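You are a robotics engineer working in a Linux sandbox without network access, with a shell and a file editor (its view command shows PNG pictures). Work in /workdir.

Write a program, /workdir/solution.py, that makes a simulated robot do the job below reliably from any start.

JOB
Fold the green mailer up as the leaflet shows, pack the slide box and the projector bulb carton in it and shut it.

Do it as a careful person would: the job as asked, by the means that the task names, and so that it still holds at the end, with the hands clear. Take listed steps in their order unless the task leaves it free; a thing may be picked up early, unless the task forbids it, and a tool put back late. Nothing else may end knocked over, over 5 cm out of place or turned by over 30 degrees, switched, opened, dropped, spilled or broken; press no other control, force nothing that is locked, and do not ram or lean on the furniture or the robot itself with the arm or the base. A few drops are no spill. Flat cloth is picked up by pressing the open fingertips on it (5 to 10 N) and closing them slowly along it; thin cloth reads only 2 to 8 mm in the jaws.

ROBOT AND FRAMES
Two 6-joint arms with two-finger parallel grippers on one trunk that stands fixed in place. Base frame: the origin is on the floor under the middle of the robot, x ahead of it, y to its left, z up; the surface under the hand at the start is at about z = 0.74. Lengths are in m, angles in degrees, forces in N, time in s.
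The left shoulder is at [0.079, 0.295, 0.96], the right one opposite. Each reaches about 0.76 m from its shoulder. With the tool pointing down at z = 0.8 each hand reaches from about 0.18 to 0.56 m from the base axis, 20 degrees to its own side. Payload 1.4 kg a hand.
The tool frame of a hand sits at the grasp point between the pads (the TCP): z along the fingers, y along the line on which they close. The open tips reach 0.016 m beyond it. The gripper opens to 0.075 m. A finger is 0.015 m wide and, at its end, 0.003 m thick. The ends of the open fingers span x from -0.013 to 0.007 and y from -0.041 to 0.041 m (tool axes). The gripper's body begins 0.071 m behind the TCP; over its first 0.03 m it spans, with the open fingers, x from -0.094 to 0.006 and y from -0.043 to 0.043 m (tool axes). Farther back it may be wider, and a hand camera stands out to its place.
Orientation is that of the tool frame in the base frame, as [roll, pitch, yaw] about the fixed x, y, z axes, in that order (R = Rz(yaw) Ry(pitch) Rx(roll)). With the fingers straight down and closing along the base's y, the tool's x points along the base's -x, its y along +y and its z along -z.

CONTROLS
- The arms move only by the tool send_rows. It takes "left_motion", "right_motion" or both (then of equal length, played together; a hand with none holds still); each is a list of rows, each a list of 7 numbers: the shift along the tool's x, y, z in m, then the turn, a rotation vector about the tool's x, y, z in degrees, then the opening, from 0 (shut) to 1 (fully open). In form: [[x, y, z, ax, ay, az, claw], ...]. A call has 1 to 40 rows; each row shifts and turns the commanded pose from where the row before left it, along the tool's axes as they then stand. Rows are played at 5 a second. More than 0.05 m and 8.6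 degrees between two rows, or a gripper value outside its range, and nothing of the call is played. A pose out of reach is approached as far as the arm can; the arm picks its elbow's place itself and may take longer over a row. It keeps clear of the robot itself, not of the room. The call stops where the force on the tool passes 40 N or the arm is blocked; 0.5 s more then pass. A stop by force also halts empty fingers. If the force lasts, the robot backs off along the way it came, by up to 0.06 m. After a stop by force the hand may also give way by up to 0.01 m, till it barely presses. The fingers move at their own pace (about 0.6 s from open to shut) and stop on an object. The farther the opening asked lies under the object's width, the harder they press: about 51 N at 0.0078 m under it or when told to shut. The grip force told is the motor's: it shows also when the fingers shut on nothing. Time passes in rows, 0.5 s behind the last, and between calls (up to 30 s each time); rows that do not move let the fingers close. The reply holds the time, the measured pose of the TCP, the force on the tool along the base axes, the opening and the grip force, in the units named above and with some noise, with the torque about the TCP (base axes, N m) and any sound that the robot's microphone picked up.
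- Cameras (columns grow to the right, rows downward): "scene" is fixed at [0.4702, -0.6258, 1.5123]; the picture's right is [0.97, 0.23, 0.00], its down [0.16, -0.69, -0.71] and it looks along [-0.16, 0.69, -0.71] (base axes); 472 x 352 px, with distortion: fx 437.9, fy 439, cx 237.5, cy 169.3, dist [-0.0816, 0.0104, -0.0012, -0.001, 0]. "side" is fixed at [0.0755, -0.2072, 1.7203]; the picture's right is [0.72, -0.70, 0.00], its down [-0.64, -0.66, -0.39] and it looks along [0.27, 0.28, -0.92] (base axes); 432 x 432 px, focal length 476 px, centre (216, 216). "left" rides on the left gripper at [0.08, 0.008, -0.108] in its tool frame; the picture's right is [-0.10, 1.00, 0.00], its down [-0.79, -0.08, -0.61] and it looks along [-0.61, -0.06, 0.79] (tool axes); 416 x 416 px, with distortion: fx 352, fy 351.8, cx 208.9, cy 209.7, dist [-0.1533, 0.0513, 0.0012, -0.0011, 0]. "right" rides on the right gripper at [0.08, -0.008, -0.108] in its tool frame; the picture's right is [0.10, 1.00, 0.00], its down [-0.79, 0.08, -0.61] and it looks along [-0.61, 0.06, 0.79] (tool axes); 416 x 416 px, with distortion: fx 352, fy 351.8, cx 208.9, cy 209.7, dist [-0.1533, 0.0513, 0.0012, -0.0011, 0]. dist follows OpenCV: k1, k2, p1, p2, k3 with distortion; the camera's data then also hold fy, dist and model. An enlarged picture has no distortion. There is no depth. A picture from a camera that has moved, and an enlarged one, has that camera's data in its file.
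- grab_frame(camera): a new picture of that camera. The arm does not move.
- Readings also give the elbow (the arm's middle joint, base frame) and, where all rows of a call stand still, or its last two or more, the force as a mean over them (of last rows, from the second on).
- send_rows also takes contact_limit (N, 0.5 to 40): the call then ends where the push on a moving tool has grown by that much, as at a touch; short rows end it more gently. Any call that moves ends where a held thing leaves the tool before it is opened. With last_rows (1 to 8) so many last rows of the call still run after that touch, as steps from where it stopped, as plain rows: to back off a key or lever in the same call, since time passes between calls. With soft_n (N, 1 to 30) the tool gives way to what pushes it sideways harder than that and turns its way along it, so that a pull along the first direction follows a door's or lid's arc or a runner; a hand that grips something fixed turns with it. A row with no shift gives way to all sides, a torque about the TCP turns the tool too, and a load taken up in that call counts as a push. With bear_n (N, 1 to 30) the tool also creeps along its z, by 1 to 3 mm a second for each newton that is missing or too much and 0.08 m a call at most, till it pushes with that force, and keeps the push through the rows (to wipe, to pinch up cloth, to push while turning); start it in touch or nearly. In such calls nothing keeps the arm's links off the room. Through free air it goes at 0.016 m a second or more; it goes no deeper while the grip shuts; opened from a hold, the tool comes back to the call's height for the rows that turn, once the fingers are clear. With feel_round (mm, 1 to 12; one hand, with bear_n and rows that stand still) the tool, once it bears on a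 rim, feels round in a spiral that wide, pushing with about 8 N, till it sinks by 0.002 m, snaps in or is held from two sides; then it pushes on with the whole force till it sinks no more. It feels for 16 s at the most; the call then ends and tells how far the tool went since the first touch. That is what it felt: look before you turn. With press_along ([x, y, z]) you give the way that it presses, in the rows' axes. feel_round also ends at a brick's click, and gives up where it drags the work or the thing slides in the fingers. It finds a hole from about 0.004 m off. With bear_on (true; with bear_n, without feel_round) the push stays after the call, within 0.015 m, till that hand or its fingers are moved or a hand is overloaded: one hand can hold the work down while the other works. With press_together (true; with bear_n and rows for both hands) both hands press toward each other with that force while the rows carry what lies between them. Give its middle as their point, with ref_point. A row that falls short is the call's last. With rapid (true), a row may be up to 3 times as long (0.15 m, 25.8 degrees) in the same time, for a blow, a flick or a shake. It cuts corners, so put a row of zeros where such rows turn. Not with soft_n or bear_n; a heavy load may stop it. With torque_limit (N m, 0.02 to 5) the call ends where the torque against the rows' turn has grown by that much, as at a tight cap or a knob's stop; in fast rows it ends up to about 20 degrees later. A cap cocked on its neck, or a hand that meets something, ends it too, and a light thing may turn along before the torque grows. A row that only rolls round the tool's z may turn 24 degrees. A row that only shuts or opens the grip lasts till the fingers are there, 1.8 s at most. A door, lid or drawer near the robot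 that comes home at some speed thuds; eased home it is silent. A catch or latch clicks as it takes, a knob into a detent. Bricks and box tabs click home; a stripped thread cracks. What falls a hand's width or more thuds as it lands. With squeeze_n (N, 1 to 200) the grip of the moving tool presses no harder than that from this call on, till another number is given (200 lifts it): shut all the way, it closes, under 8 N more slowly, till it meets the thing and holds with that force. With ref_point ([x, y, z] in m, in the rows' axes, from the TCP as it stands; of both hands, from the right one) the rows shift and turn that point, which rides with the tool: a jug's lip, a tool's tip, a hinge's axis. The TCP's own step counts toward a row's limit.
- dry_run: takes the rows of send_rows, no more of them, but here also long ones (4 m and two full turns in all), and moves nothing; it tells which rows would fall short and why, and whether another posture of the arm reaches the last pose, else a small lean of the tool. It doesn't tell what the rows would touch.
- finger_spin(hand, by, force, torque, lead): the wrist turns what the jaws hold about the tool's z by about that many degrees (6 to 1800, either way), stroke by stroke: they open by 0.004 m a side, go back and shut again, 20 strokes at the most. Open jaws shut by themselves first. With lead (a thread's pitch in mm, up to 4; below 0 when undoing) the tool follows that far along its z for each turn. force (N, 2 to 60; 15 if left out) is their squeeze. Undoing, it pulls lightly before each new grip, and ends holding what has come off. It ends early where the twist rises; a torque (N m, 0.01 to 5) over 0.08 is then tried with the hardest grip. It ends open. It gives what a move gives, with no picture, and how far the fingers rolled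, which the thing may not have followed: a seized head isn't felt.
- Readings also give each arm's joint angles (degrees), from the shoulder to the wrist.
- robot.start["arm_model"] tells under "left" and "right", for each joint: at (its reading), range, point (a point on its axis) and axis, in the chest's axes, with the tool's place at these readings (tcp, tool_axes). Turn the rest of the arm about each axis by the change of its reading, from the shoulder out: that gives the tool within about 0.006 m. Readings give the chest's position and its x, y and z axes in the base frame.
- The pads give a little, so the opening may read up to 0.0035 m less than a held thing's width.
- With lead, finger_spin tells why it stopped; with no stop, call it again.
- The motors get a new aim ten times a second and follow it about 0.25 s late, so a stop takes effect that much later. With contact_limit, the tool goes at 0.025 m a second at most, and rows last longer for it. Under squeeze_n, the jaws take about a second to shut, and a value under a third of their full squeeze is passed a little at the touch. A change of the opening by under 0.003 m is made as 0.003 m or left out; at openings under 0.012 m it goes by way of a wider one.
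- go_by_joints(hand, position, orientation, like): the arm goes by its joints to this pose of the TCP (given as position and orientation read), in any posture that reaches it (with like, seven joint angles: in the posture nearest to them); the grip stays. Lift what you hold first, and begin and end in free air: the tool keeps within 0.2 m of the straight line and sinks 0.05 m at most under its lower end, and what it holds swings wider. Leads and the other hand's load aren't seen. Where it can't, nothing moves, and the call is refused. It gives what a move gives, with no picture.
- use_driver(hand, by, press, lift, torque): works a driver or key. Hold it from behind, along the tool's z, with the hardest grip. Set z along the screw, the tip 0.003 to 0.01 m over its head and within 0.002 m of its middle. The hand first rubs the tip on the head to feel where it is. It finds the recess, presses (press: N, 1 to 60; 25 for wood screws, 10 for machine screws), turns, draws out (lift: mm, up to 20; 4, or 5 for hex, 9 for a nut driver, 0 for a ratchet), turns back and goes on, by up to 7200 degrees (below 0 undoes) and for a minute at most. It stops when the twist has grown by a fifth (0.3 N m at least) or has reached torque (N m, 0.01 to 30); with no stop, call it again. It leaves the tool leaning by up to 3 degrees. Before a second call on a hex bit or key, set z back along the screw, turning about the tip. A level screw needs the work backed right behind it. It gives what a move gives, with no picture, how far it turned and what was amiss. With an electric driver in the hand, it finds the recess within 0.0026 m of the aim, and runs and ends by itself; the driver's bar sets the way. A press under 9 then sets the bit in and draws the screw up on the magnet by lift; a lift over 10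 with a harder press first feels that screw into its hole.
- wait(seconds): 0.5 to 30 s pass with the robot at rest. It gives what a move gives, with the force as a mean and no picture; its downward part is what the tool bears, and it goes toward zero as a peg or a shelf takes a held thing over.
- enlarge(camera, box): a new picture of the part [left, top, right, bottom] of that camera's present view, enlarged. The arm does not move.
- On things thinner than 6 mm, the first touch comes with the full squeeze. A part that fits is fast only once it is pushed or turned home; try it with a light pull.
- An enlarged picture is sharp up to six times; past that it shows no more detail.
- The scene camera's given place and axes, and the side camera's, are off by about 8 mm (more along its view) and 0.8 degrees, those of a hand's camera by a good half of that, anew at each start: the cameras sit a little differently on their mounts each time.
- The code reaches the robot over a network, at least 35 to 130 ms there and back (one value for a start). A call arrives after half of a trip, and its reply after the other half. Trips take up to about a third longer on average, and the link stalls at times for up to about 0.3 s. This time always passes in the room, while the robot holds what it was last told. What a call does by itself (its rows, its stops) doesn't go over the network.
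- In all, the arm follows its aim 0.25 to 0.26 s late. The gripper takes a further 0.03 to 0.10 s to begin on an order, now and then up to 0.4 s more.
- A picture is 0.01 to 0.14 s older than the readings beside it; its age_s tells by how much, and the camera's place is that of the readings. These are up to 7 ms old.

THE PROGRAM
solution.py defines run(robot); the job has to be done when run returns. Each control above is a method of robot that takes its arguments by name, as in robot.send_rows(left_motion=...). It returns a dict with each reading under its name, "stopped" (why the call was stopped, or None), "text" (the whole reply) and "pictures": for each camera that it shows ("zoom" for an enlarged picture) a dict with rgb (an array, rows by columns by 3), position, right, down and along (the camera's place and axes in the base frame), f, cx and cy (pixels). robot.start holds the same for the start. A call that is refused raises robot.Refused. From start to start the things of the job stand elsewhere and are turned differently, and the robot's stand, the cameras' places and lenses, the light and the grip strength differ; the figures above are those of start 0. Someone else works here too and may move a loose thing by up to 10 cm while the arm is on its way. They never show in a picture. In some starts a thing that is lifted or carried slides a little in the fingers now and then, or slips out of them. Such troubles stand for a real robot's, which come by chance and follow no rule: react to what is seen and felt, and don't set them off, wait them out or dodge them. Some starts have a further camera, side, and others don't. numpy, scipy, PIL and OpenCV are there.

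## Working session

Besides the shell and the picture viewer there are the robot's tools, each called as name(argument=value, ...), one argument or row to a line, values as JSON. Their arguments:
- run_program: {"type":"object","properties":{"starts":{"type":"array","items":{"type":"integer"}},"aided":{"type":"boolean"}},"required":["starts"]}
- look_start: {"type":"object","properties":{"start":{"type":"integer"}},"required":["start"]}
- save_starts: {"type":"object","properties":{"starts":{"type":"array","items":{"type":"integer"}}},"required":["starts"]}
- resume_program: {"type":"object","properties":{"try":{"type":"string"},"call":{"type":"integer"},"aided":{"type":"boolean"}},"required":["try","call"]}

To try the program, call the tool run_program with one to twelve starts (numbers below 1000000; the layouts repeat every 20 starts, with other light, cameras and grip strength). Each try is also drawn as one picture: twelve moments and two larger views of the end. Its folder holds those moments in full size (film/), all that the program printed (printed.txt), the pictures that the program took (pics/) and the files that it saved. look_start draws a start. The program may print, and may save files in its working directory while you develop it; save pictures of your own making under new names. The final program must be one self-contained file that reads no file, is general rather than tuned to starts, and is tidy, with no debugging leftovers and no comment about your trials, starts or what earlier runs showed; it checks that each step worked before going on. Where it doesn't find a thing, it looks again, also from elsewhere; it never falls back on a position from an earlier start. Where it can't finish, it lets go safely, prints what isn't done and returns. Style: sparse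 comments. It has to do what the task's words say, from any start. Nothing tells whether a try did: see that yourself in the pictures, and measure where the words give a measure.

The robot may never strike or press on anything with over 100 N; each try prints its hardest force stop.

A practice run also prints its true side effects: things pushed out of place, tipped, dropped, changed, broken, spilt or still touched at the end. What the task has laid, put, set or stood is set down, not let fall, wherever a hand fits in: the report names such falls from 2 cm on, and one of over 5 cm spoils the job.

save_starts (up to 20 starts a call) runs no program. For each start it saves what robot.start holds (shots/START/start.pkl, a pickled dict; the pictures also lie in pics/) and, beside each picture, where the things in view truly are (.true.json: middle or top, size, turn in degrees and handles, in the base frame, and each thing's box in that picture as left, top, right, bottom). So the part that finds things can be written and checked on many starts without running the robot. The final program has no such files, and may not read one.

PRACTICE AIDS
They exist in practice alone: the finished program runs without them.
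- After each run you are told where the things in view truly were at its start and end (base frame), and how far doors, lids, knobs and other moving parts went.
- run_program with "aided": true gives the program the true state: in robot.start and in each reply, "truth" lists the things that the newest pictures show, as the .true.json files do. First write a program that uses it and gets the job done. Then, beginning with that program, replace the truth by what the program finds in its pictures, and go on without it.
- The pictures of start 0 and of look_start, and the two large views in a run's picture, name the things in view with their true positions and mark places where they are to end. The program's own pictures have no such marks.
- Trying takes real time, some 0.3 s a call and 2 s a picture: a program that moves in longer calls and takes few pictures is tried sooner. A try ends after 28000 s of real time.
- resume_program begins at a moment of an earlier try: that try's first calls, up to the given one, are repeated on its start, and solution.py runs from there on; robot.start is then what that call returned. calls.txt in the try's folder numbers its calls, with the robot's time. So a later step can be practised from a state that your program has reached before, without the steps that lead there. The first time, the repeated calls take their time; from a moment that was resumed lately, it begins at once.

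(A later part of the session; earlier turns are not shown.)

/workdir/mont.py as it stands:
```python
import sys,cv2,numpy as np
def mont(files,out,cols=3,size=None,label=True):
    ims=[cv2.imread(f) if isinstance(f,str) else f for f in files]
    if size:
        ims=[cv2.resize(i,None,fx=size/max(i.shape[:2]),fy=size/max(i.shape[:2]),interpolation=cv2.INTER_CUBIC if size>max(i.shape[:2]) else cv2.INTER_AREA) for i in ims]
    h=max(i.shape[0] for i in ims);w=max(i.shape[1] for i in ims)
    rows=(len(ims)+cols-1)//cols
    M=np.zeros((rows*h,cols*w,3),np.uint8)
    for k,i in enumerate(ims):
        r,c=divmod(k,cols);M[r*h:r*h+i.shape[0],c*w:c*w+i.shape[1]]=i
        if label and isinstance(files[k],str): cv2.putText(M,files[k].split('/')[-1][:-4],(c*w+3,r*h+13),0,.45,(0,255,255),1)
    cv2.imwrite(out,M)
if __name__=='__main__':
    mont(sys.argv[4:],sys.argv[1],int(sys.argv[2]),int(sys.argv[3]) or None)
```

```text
truly, parts that move: green mailer right inner wall turns from 90 (shut) to 0 (open) degrees: -0 at the start, -0 to 109.9 on the way, 97.1 at the end; green mailer right front ear turns from 90 (shut) to 0 (open) degrees: -0 at the start, -9.7 to 172 on the way, 89.5 at the end; green mailer back wall turns from 90 (shut) to 0 (open) degrees: -0 at the start, -0 to 94.3 on the way, 91.2 at the end; green mailer left back ear turns from 90 (shut) to 0 (open) degrees: 0 at the start, -15.2 to 168.4 on the way, 89.5 at the end; green mailer lid turns from 90 (shut) to 0 (open) degrees: -0 at the start, -6.8 to 91.5 on the way, 91.5 at the end; green mailer right back ear turns from 90 (shut) to 0 (open) degrees: 0 at the start, -14.9 to 172 on the way, 89.5 at the end; green mailer left outer wall turns from 90 (shut) to 0 (open) degrees: -0 at the start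, -0.1 to 90.8 on the way, 89.6 at the end; green mailer right outer wall turns from 90 (shut) to 0 (open) degrees: -0 at the start, -1.6 to 90.5 on the way, 89.6 at the end
Done: find the blank.
Done: make room.
Done: lift the back wall.
Done: fold the back wall.
Done: fold the front wall.
Done: turn the ears in.
Done: roll the left wall.
Done: roll the right wall.
Done: pack the slide box and the bulb carton.
Done: fold the tuck and the wings.
Done: shut the lid.

start 252: the program ran to its end; ended at 768 s after 557 calls; force stops 0; side effects: none; picture: runs/153_start252/film.png
truly, at the start (base frame, m): green mailer middle [0.323, 0.011, 0.741], turned -102.0 degrees; slide box middle [0.522, 0.168, 0.749], turned -6.0 degrees; green mailer inside top [0.327, 0.01, 0.743], turned -102.0 degrees; projector bulb carton middle [0.497, -0.241, 0.749], turned 120.0 degrees; pump strainer middle [0.375, 0.7, 0.904], turned -90.0 degrees; pump housing middle [0.384, 0.692, 0.869], turned -90.0 degrees; worn impeller middle [0.27, 0.51, 0.753], turned -90.0 degrees; pump gasket middle [0.375, 0.7, 0.841], turned -90.0 degrees; green mailer right inner wall middle [0.284, -0.171, 0.741], turned to -0.0 degrees (shut 90.0, open 0.0); green mailer right wall top middle [0.291, -0.137, 0.741], turned to -0.0 degrees (shut 90.0, open 0.0); green mailer right back ear middle [0.382, -0.106, 0.741], turned to 0.0 degrees (shut 90.0, open 0.0); green mailer right outer wall middle [0.298, -0.102, 0.741], turned to -0.0 degrees (shut 90.0, open 0.0); scrap tray middle [0.45, 0.465, 0.754], turned -90.0 degrees; pump motor middle [0.375, 0.7, 0.828], turned -90.0 degrees; green mailer right lid wing middle [0.465, -0.117, 0.741], turned to 0.0 degrees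 (shut 90.0, open 0.0); green mailer right front ear middle [0.221, -0.072, 0.741], turned to -0.0 degrees (shut 90.0, open 0.0)
truly, at the end (base frame, m): green mailer middle [0.366, 0.015, 0.741], turned -87.0 degrees; slide box middle [0.368, 0.015, 0.752], turned -87.0 degrees; green mailer inside top [0.37, 0.016, 0.743], turned -87.0 degrees; projector bulb carton middle [0.37, 0.015, 0.771], turned -87.0 degrees; knurled panel nut middle [0.26, -0.501, 0.755], turned -90.0 degrees; cartridge fuse middle [0.321, -0.53, 0.761], turned -90.0 degrees; worn impeller middle [0.27, 0.51, 0.753], turned -90.0 degrees; cartridge fuse middle [0.369, -0.53, 0.761], turned -90.0 degrees; knurled panel nut middle [0.26, -0.559, 0.755], turned -90.0 degrees; fuse parts board middle [0.35, -0.53, 0.752], turned -90.0 degrees; main plug middle [0.44, -0.53, 0.772], turned -90.0 degrees; scrap tray middle [0.45, 0.465, 0.754], turned -90.0 degrees; green mailer left wall top middle [0.363, 0.095, 0.807], turned to 80.9 degrees (shut 90.0, open 0.0); green mailer left outer wall middle [0.362, 0.099, 0.774], turned to 89.6 degrees (shut 90.0, open 0.0); green mailer left front ear middle [0.333, 0.094, 0.773], turned to 89.5 degrees (shut 90.0, open 0.0); green mailer left inner wall middle [0.363, 0.092, 0.776], turned to 98.3 degrees (shut 90.0, open 0.0)
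truly, parts that move: green mailer right inner wall turns from 90 (shut) to 0 (open) degrees: -0 at the start, -0 to 108.5 on the way, 97.8 at the end; green mailer right wall top turns from 90 (shut) to 0 (open) degrees: -0 at the start, -1 to 98.3 on the way, 81.5 at the end; green mailer right back ear turns from 90 (shut) to 0 (open) degrees: 0 at the start, -13.7 to 172 on the way, 89.5 at the end; green mailer right outer wall turns from 90 (shut) to 0 (open) degrees: -0 at the start, -1.5 to 90.5 on the way, 89.6 at the end; green mailer right lid wing turns from 90 (shut) to 0 (open) degrees: 0 at the start, -0.9 to 171 on the way, 95.7 at the end; green mailer right front ear turns from 90 (shut) to 0 (open) degrees: -0 at the start, -15.1 to 172 on the way, 89.5 at the end; green mailer left inner wall turns from 90 (shut) to 0 (open) degrees: -0 at the start, -0 to 109.2 on the way, 98.3 at the end; green mailer left wall top turns from 90 (shut) to 0 (open) degrees: -0 at the start, -0 to 90.9 on the way, 80.9 at the end
Done: find the blank.
Done: make room.
Done: lift the back wall.
Done: fold the back wall.
Done: fold the front wall.
Done: turn the ears in.
Done: roll the left wall.
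Done: roll the right wall.
Done: pack the slide box and the bulb carton.
Done: fold the tuck and the wings.
Done: shut the lid.

start 253: the program ran to its end; ended at 786 s after 557 calls; force stops 0; side effects: none; picture: runs/153_start253/film.png
truly, at the start (base frame, m): green mailer middle [0.3, 0.041, 0.741], turned -92.0 degrees; slide box middle [0.473, 0.268, 0.749], turned 179.0 degrees; green mailer inside top [0.304, 0.041, 0.743], turned -92.0 degrees; projector bulb carton middle [0.524, -0.243, 0.749], turned 118.0 degrees; knurled panel nut middle [0.26, -0.459, 0.755], turned -90.0 degrees; cartridge fuse middle [0.321, -0.43, 0.761], turned -90.0 degrees; knurled panel nut middle [0.26, -0.401, 0.755], turned -90.0 degrees; cartridge fuse middle [0.369, -0.43, 0.761], turned -90.0 degrees; fuse parts board middle [0.35, -0.43, 0.752], turned -90.0 degrees; main plug middle [0.44, -0.43, 0.772], turned -90.0 degrees; worn impeller middle [0.27, 0.61, 0.753], turned -90.0 degrees; panel cover middle [0.258, -0.68, 0.751], turned -90.0 degrees; scrap tray middle [0.45, 0.565, 0.754], turned -90.0 degrees; fuse panel middle [0.425, -0.68, 0.763], turned -90.0 degrees; green mailer left inner wall middle [0.307, 0.228, 0.741], turned to -0.0 degrees (shut 90.0, open 0.0); green mailer right inner wall middle [0.293, -0.145, 0.741], turned to -0.0 degrees (shut 90.0, open 0.0)
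truly, at the end (base frame, m): green mailer middle [0.358, 0.01, 0.741], turned -87.0 degrees; slide box middle [0.359, 0.011, 0.752], turned 92.0 degrees; green mailer inside top [0.362, 0.01, 0.743], turned -87.0 degrees; projector bulb carton middle [0.356, 0.013, 0.771], turned -88.0 degrees; cartridge fuse middle [0.321, -0.43, 0.761], turned -90.0 degrees; knurled panel nut middle [0.26, -0.401, 0.755], turned -90.0 degrees; knurled panel nut middle [0.26, -0.459, 0.755], turned -90.0 degrees; cartridge fuse middle [0.369, -0.43, 0.761], turned -90.0 degrees; fuse parts board middle [0.35, -0.43, 0.752], turned -90.0 degrees; main plug middle [0.44, -0.43, 0.772], turned -90.0 degrees; scrap tray middle [0.45, 0.565, 0.754], turned -90.0 degrees; panel cover middle [0.258, -0.68, 0.751], turned -90.0 degrees; fuse panel middle [0.425, -0.68, 0.763], turned -90.0 degrees; green mailer left wall top middle [0.354, 0.09, 0.807], turned to 85.1 degrees (shut 90.0, open 0.0); green mailer right wall top middle [0.363, -0.07, 0.807], turned to 81.6 degrees (shut 90.0, open 0.0); green mailer left outer wall middle [0.354, 0.094, 0.774], turned to 89.6 degrees (shut 90.0, open 0.0)
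truly, parts that move: green mailer left inner wall turns from 90 (shut) to 0 (open) degrees: -0 at the start, -0 to 109.8 on the way, 94.3 at the end; green mailer right inner wall turns from 90 (shut) to 0 (open) degrees: -0 at the start, -0 to 107.8 on the way, 97.7 at the end; green mailer left wall top turns from 90 (shut) to 0 (open) degrees: -0 at the start, -0 to 90.4 on the way, 85.1 at the end; green mailer left outer wall turns from 90 (shut) to 0 (open) degrees: -0 at the start, -0.1 to 90.7 on the way, 89.6 at the end; green mailer back wall turns from 90 (shut) to 0 (open) degrees: -0 at the start, -0 to 93.4 on the way, 91.2 at the end; green mailer right back ear turns from 90 (shut) to 0 (open) degrees: 0 at the start, -14.2 to 172 on the way, 89.5 at the end; green mailer left back ear turns from 90 (shut) to 0 (open) degrees: 0 at the start, -14.8 to 168.4 on the way, 89.5 at the end; green mailer lid turns from 90 (shut) to 0 (open) degrees: -0 at the start, -6.4 to 91.5 on the way, 91.5 at the end
Done: find the blank.
Done: make room.
Done: lift the back wall.
Done: fold the back wall.
Done: fold the front wall.
Done: turn the ears in.
Done: roll the left wall.
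Done: roll the right wall.
Done: pack the slide box and the bulb carton.
Done: fold the tuck and the wings.
Done: shut the lid.

start 254: the program ran to its end; ended at 784 s after 551 calls; force stops 0; side effects: none; picture: runs/153_start254/film.png
truly, at the start (base frame, m): green mailer middle [0.294, 0.06, 0.741], turned -89.0 degrees; slide box middle [0.56, 0.434, 0.749], turned 132.0 degrees; green mailer inside top [0.298, 0.06, 0.743], turned -89.0 degrees; projector bulb carton middle [0.462, -0.13, 0.749], turned -60.0 degrees; main plug middle [0.44, -0.38, 0.772], turned -90.0 degrees; cartridge fuse middle [0.369, -0.38, 0.761], turned -90.0 degrees; cartridge fuse middle [0.321, -0.38, 0.761], turned -90.0 degrees; fuse parts board middle [0.35, -0.38, 0.752], turned -90.0 degrees; knurled panel nut middle [0.26, -0.409, 0.755], turned -90.0 degrees; knurled panel nut middle [0.26, -0.351, 0.755], turned -90.0 degrees; green mailer left outer wall middle [0.292, 0.176, 0.741], turned to -0.0 degrees (shut 90.0, open 0.0); fuse panel middle [0.425, -0.63, 0.763], turned -90.0 degrees; green mailer left wall top middle [0.291, 0.212, 0.741], turned to -0.0 degrees (shut 90.0, open 0.0); green mailer left inner wall middle [0.29, 0.247, 0.741], turned to -0.0 degrees (shut 90.0, open 0.0); green mailer left front ear middle [0.209, 0.161, 0.741], turned to -0.0 degrees (shut 90.0, open 0.0); green mailer left back ear middle [0.374, 0.164, 0.741], turned to 0.0 degrees (shut 90.0, open 0.0)
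truly, at the end (base frame, m): green mailer middle [0.361, 0.009, 0.741], turned -87.0 degrees; slide box middle [0.366, 0.009, 0.752], turned -87.0 degrees; green mailer inside top [0.365, 0.009, 0.743], turned -87.0 degrees; projector bulb carton middle [0.364, 0.01, 0.771], turned 93.0 degrees; knurled panel nut middle [0.26, -0.409, 0.755], turned -90.0 degrees; cartridge fuse middle [0.321, -0.38, 0.761], turned -90.0 degrees; knurled panel nut middle [0.26, -0.351, 0.755], turned -90.0 degrees; cartridge fuse middle [0.369, -0.38, 0.761], turned -90.0 degrees; fuse parts board middle [0.35, -0.38, 0.752], turned -90.0 degrees; main plug middle [0.44, -0.38, 0.772], turned -90.0 degrees; panel cover middle [0.258, -0.63, 0.751], turned -90.0 degrees; worn impeller middle [0.27, 0.66, 0.753], turned -90.0 degrees; scrap tray middle [0.45, 0.615, 0.754], turned -90.0 degrees; fuse panel middle [0.425, -0.63, 0.763], turned -90.0 degrees; green mailer left wall top middle [0.358, 0.089, 0.807], turned to 85.0 degrees (shut 90.0, open 0.0); green mailer left outer wall middle [0.358, 0.092, 0.774], turned to 89.6 degrees (shut 90.0, open 0.0)
truly, parts that move: green mailer left outer wall turns from 90 (shut) to 0 (open) degrees: -0 at the start, -0.8 to 90.6 on the way, 89.6 at the end; green mailer left wall top turns from 90 (shut) to 0 (open) degrees: -0 at the start, -0.2 to 91.2 on the way, 85 at the end; green mailer left inner wall turns from 90 (shut) to 0 (open) degrees: -0 at the start, -0 to 109.8 on the way, 94.3 at the end; green mailer left front ear turns from 90 (shut) to 0 (open) degrees: -0 at the start, -10 to 172 on the way, 89.4 at the end; green mailer left back ear turns from 90 (shut) to 0 (open) degrees: 0 at the start, -15.4 to 165.6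 on the way, 89.5 at the end; green mailer back wall turns from 90 (shut) to 0 (open) degrees: -0 at the start, -0 to 100.9 on the way, 91.2 at the end; green mailer lid turns from 90 (shut) to 0 (open) degrees: -0 at the start, -6.5 to 91.5 on the way, 91.5 at the end; green mailer right back ear turns from 90 (shut) to 0 (open) degrees: 0 at the start, -14.9 to 172 on the way, 89.5 at the end
Done: find the blank.
Done: make room.
Done: lift the back wall.
Done: fold the back wall.
Done: fold the front wall.
Done: turn the ears in.
Done: roll the left wall.
Done: roll the right wall.
Done: pack the slide box and the bulb carton.
Done: fold the tuck and the wings.
Done: shut the lid.
```

```bash
cd /workdir; python3 - <<'E'
import glob,cv2
from mont import mont
ims=[]
for s in [237]+list(range(244,255)):
    for kind in ('left','zoom'):
        f=sorted(glob.glob(f'runs/153_start{s}/pics/*_{kind}.png'))[-1]
        i=cv2.imread(f); k=300/max(i.shape[:2]); i=cv2.resize(i,None,fx=k,fy=k,interpolation=cv2.INTER_AREA)
        cv2.putText(i,f'{s} {f.split("/")[-1][:-4]}',(3,14),0,.5,(0,255,255),1); ims.append(i)
mont(ims,'/tmp/a.png',6)
E
md5sum solution.py v/final_d.py; grep -n "open(\|pickle\|/workdir\|truth\|import " solution.py; grep -n "#" solution.py | head -20
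```

```text
865686c1b715c46d5c5629281334ae6b  solution.py
865686c1b715c46d5c5629281334ae6b  v/final_d.py
6:import re
7:from contextlib import contextmanager, suppress
8:from copy import copy
10:import cv2
11:import numpy as np
12:from scipy.linalg import block_diag
13:from scipy.optimize import least_squares
14:from scipy.spatial.transform import Rotation as Rot
183:        self.taken = None  # where the item in the hand came from
820:# The hand's tilt, bearing and roll while a flap of the lid is at 0, 30, 90, 120, 150 and 170 degrees.
```

View /tmp/a.png

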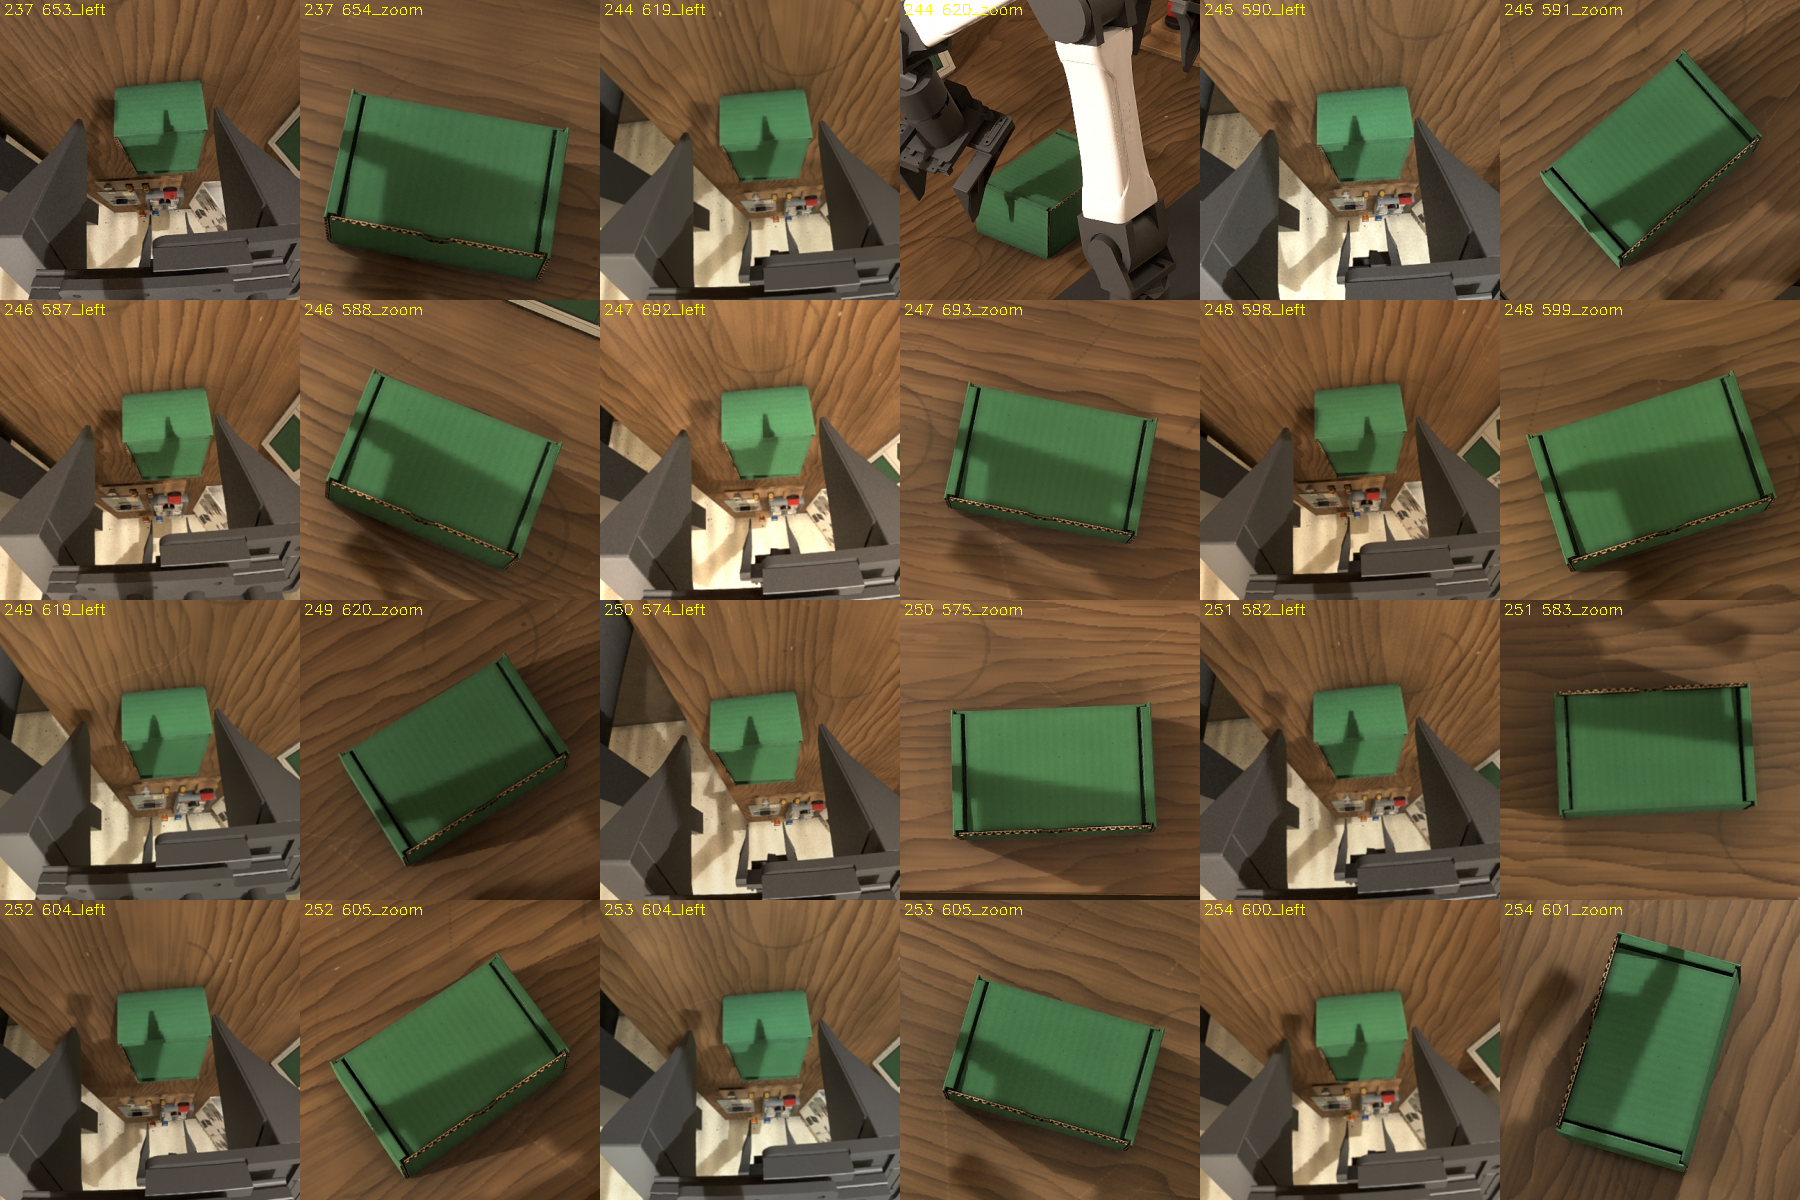

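View /workdir/runs/153_start247/film.png

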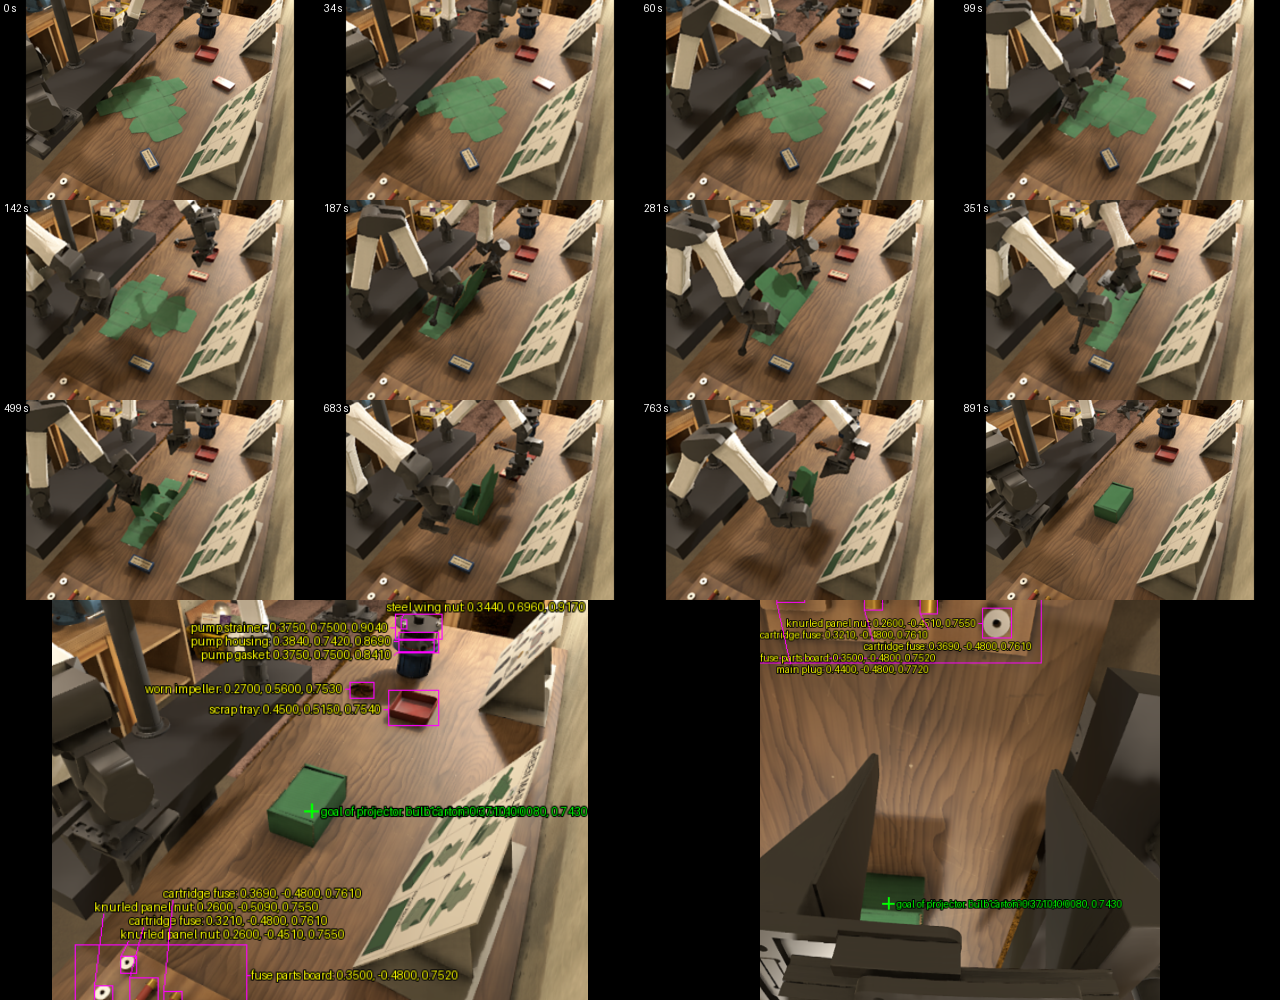

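```bash
cd /workdir; python3 - <<'E'
import glob,cv2
from mont import mont
ims=[]
def add(s,f):
    i=cv2.imread(f); k=220/max(i.shape[:2]); i=cv2.resize(i,None,fx=k,fy=k,interpolation=cv2.INTER_AREA)
    cv2.putText(i,f'{s} {f.split("/")[-1][:-4]}',(3,14),0,.45,(0,255,255),1); ims.append(i)
for f in sorted(glob.glob('runs/153_start237/pics/*_zoom.png'))[-15:-7]: add(237,f)
for s,lo in ((247,None),(248,None)):
    L=sorted(glob.glob(f'runs/153_start{s}/pics/*_left.png'))
    for f in L[-33:-17]: add(s,f)
mont(ims,'/tmp/a.png',8)
E
```

```text
(no output)
```

View /tmp/a.png

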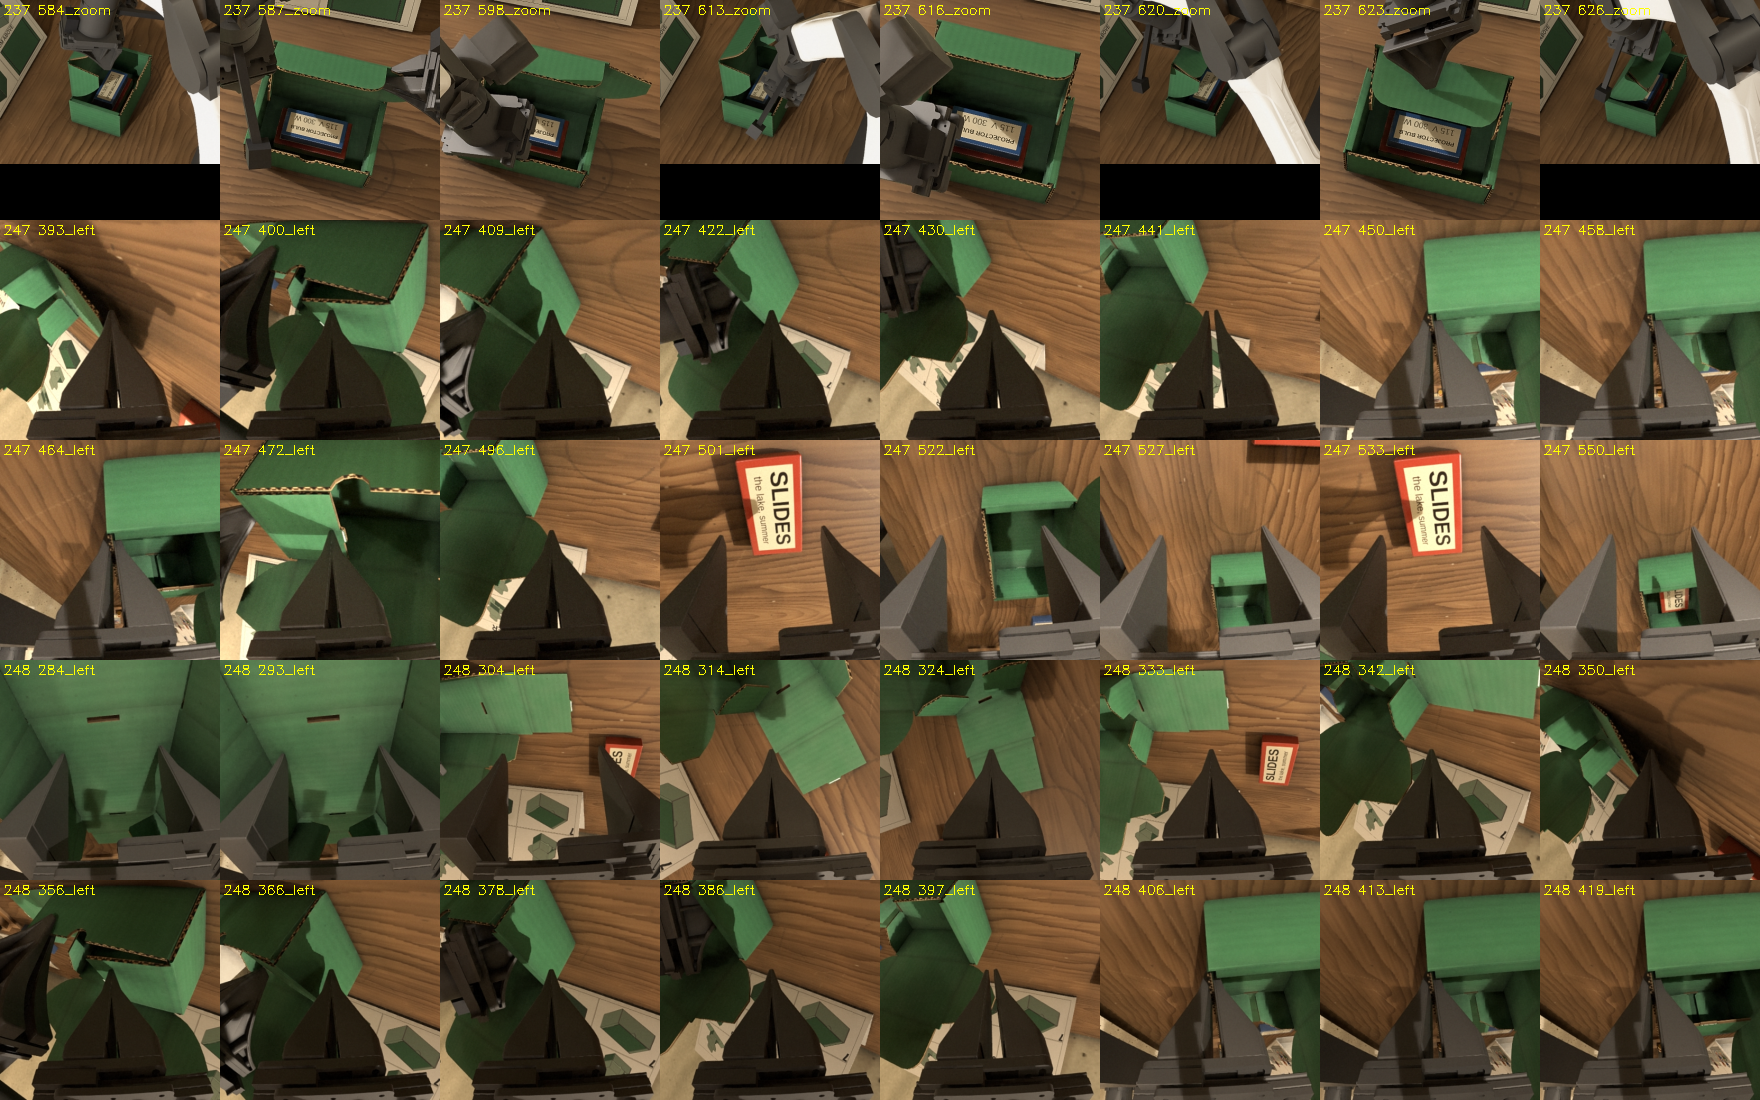

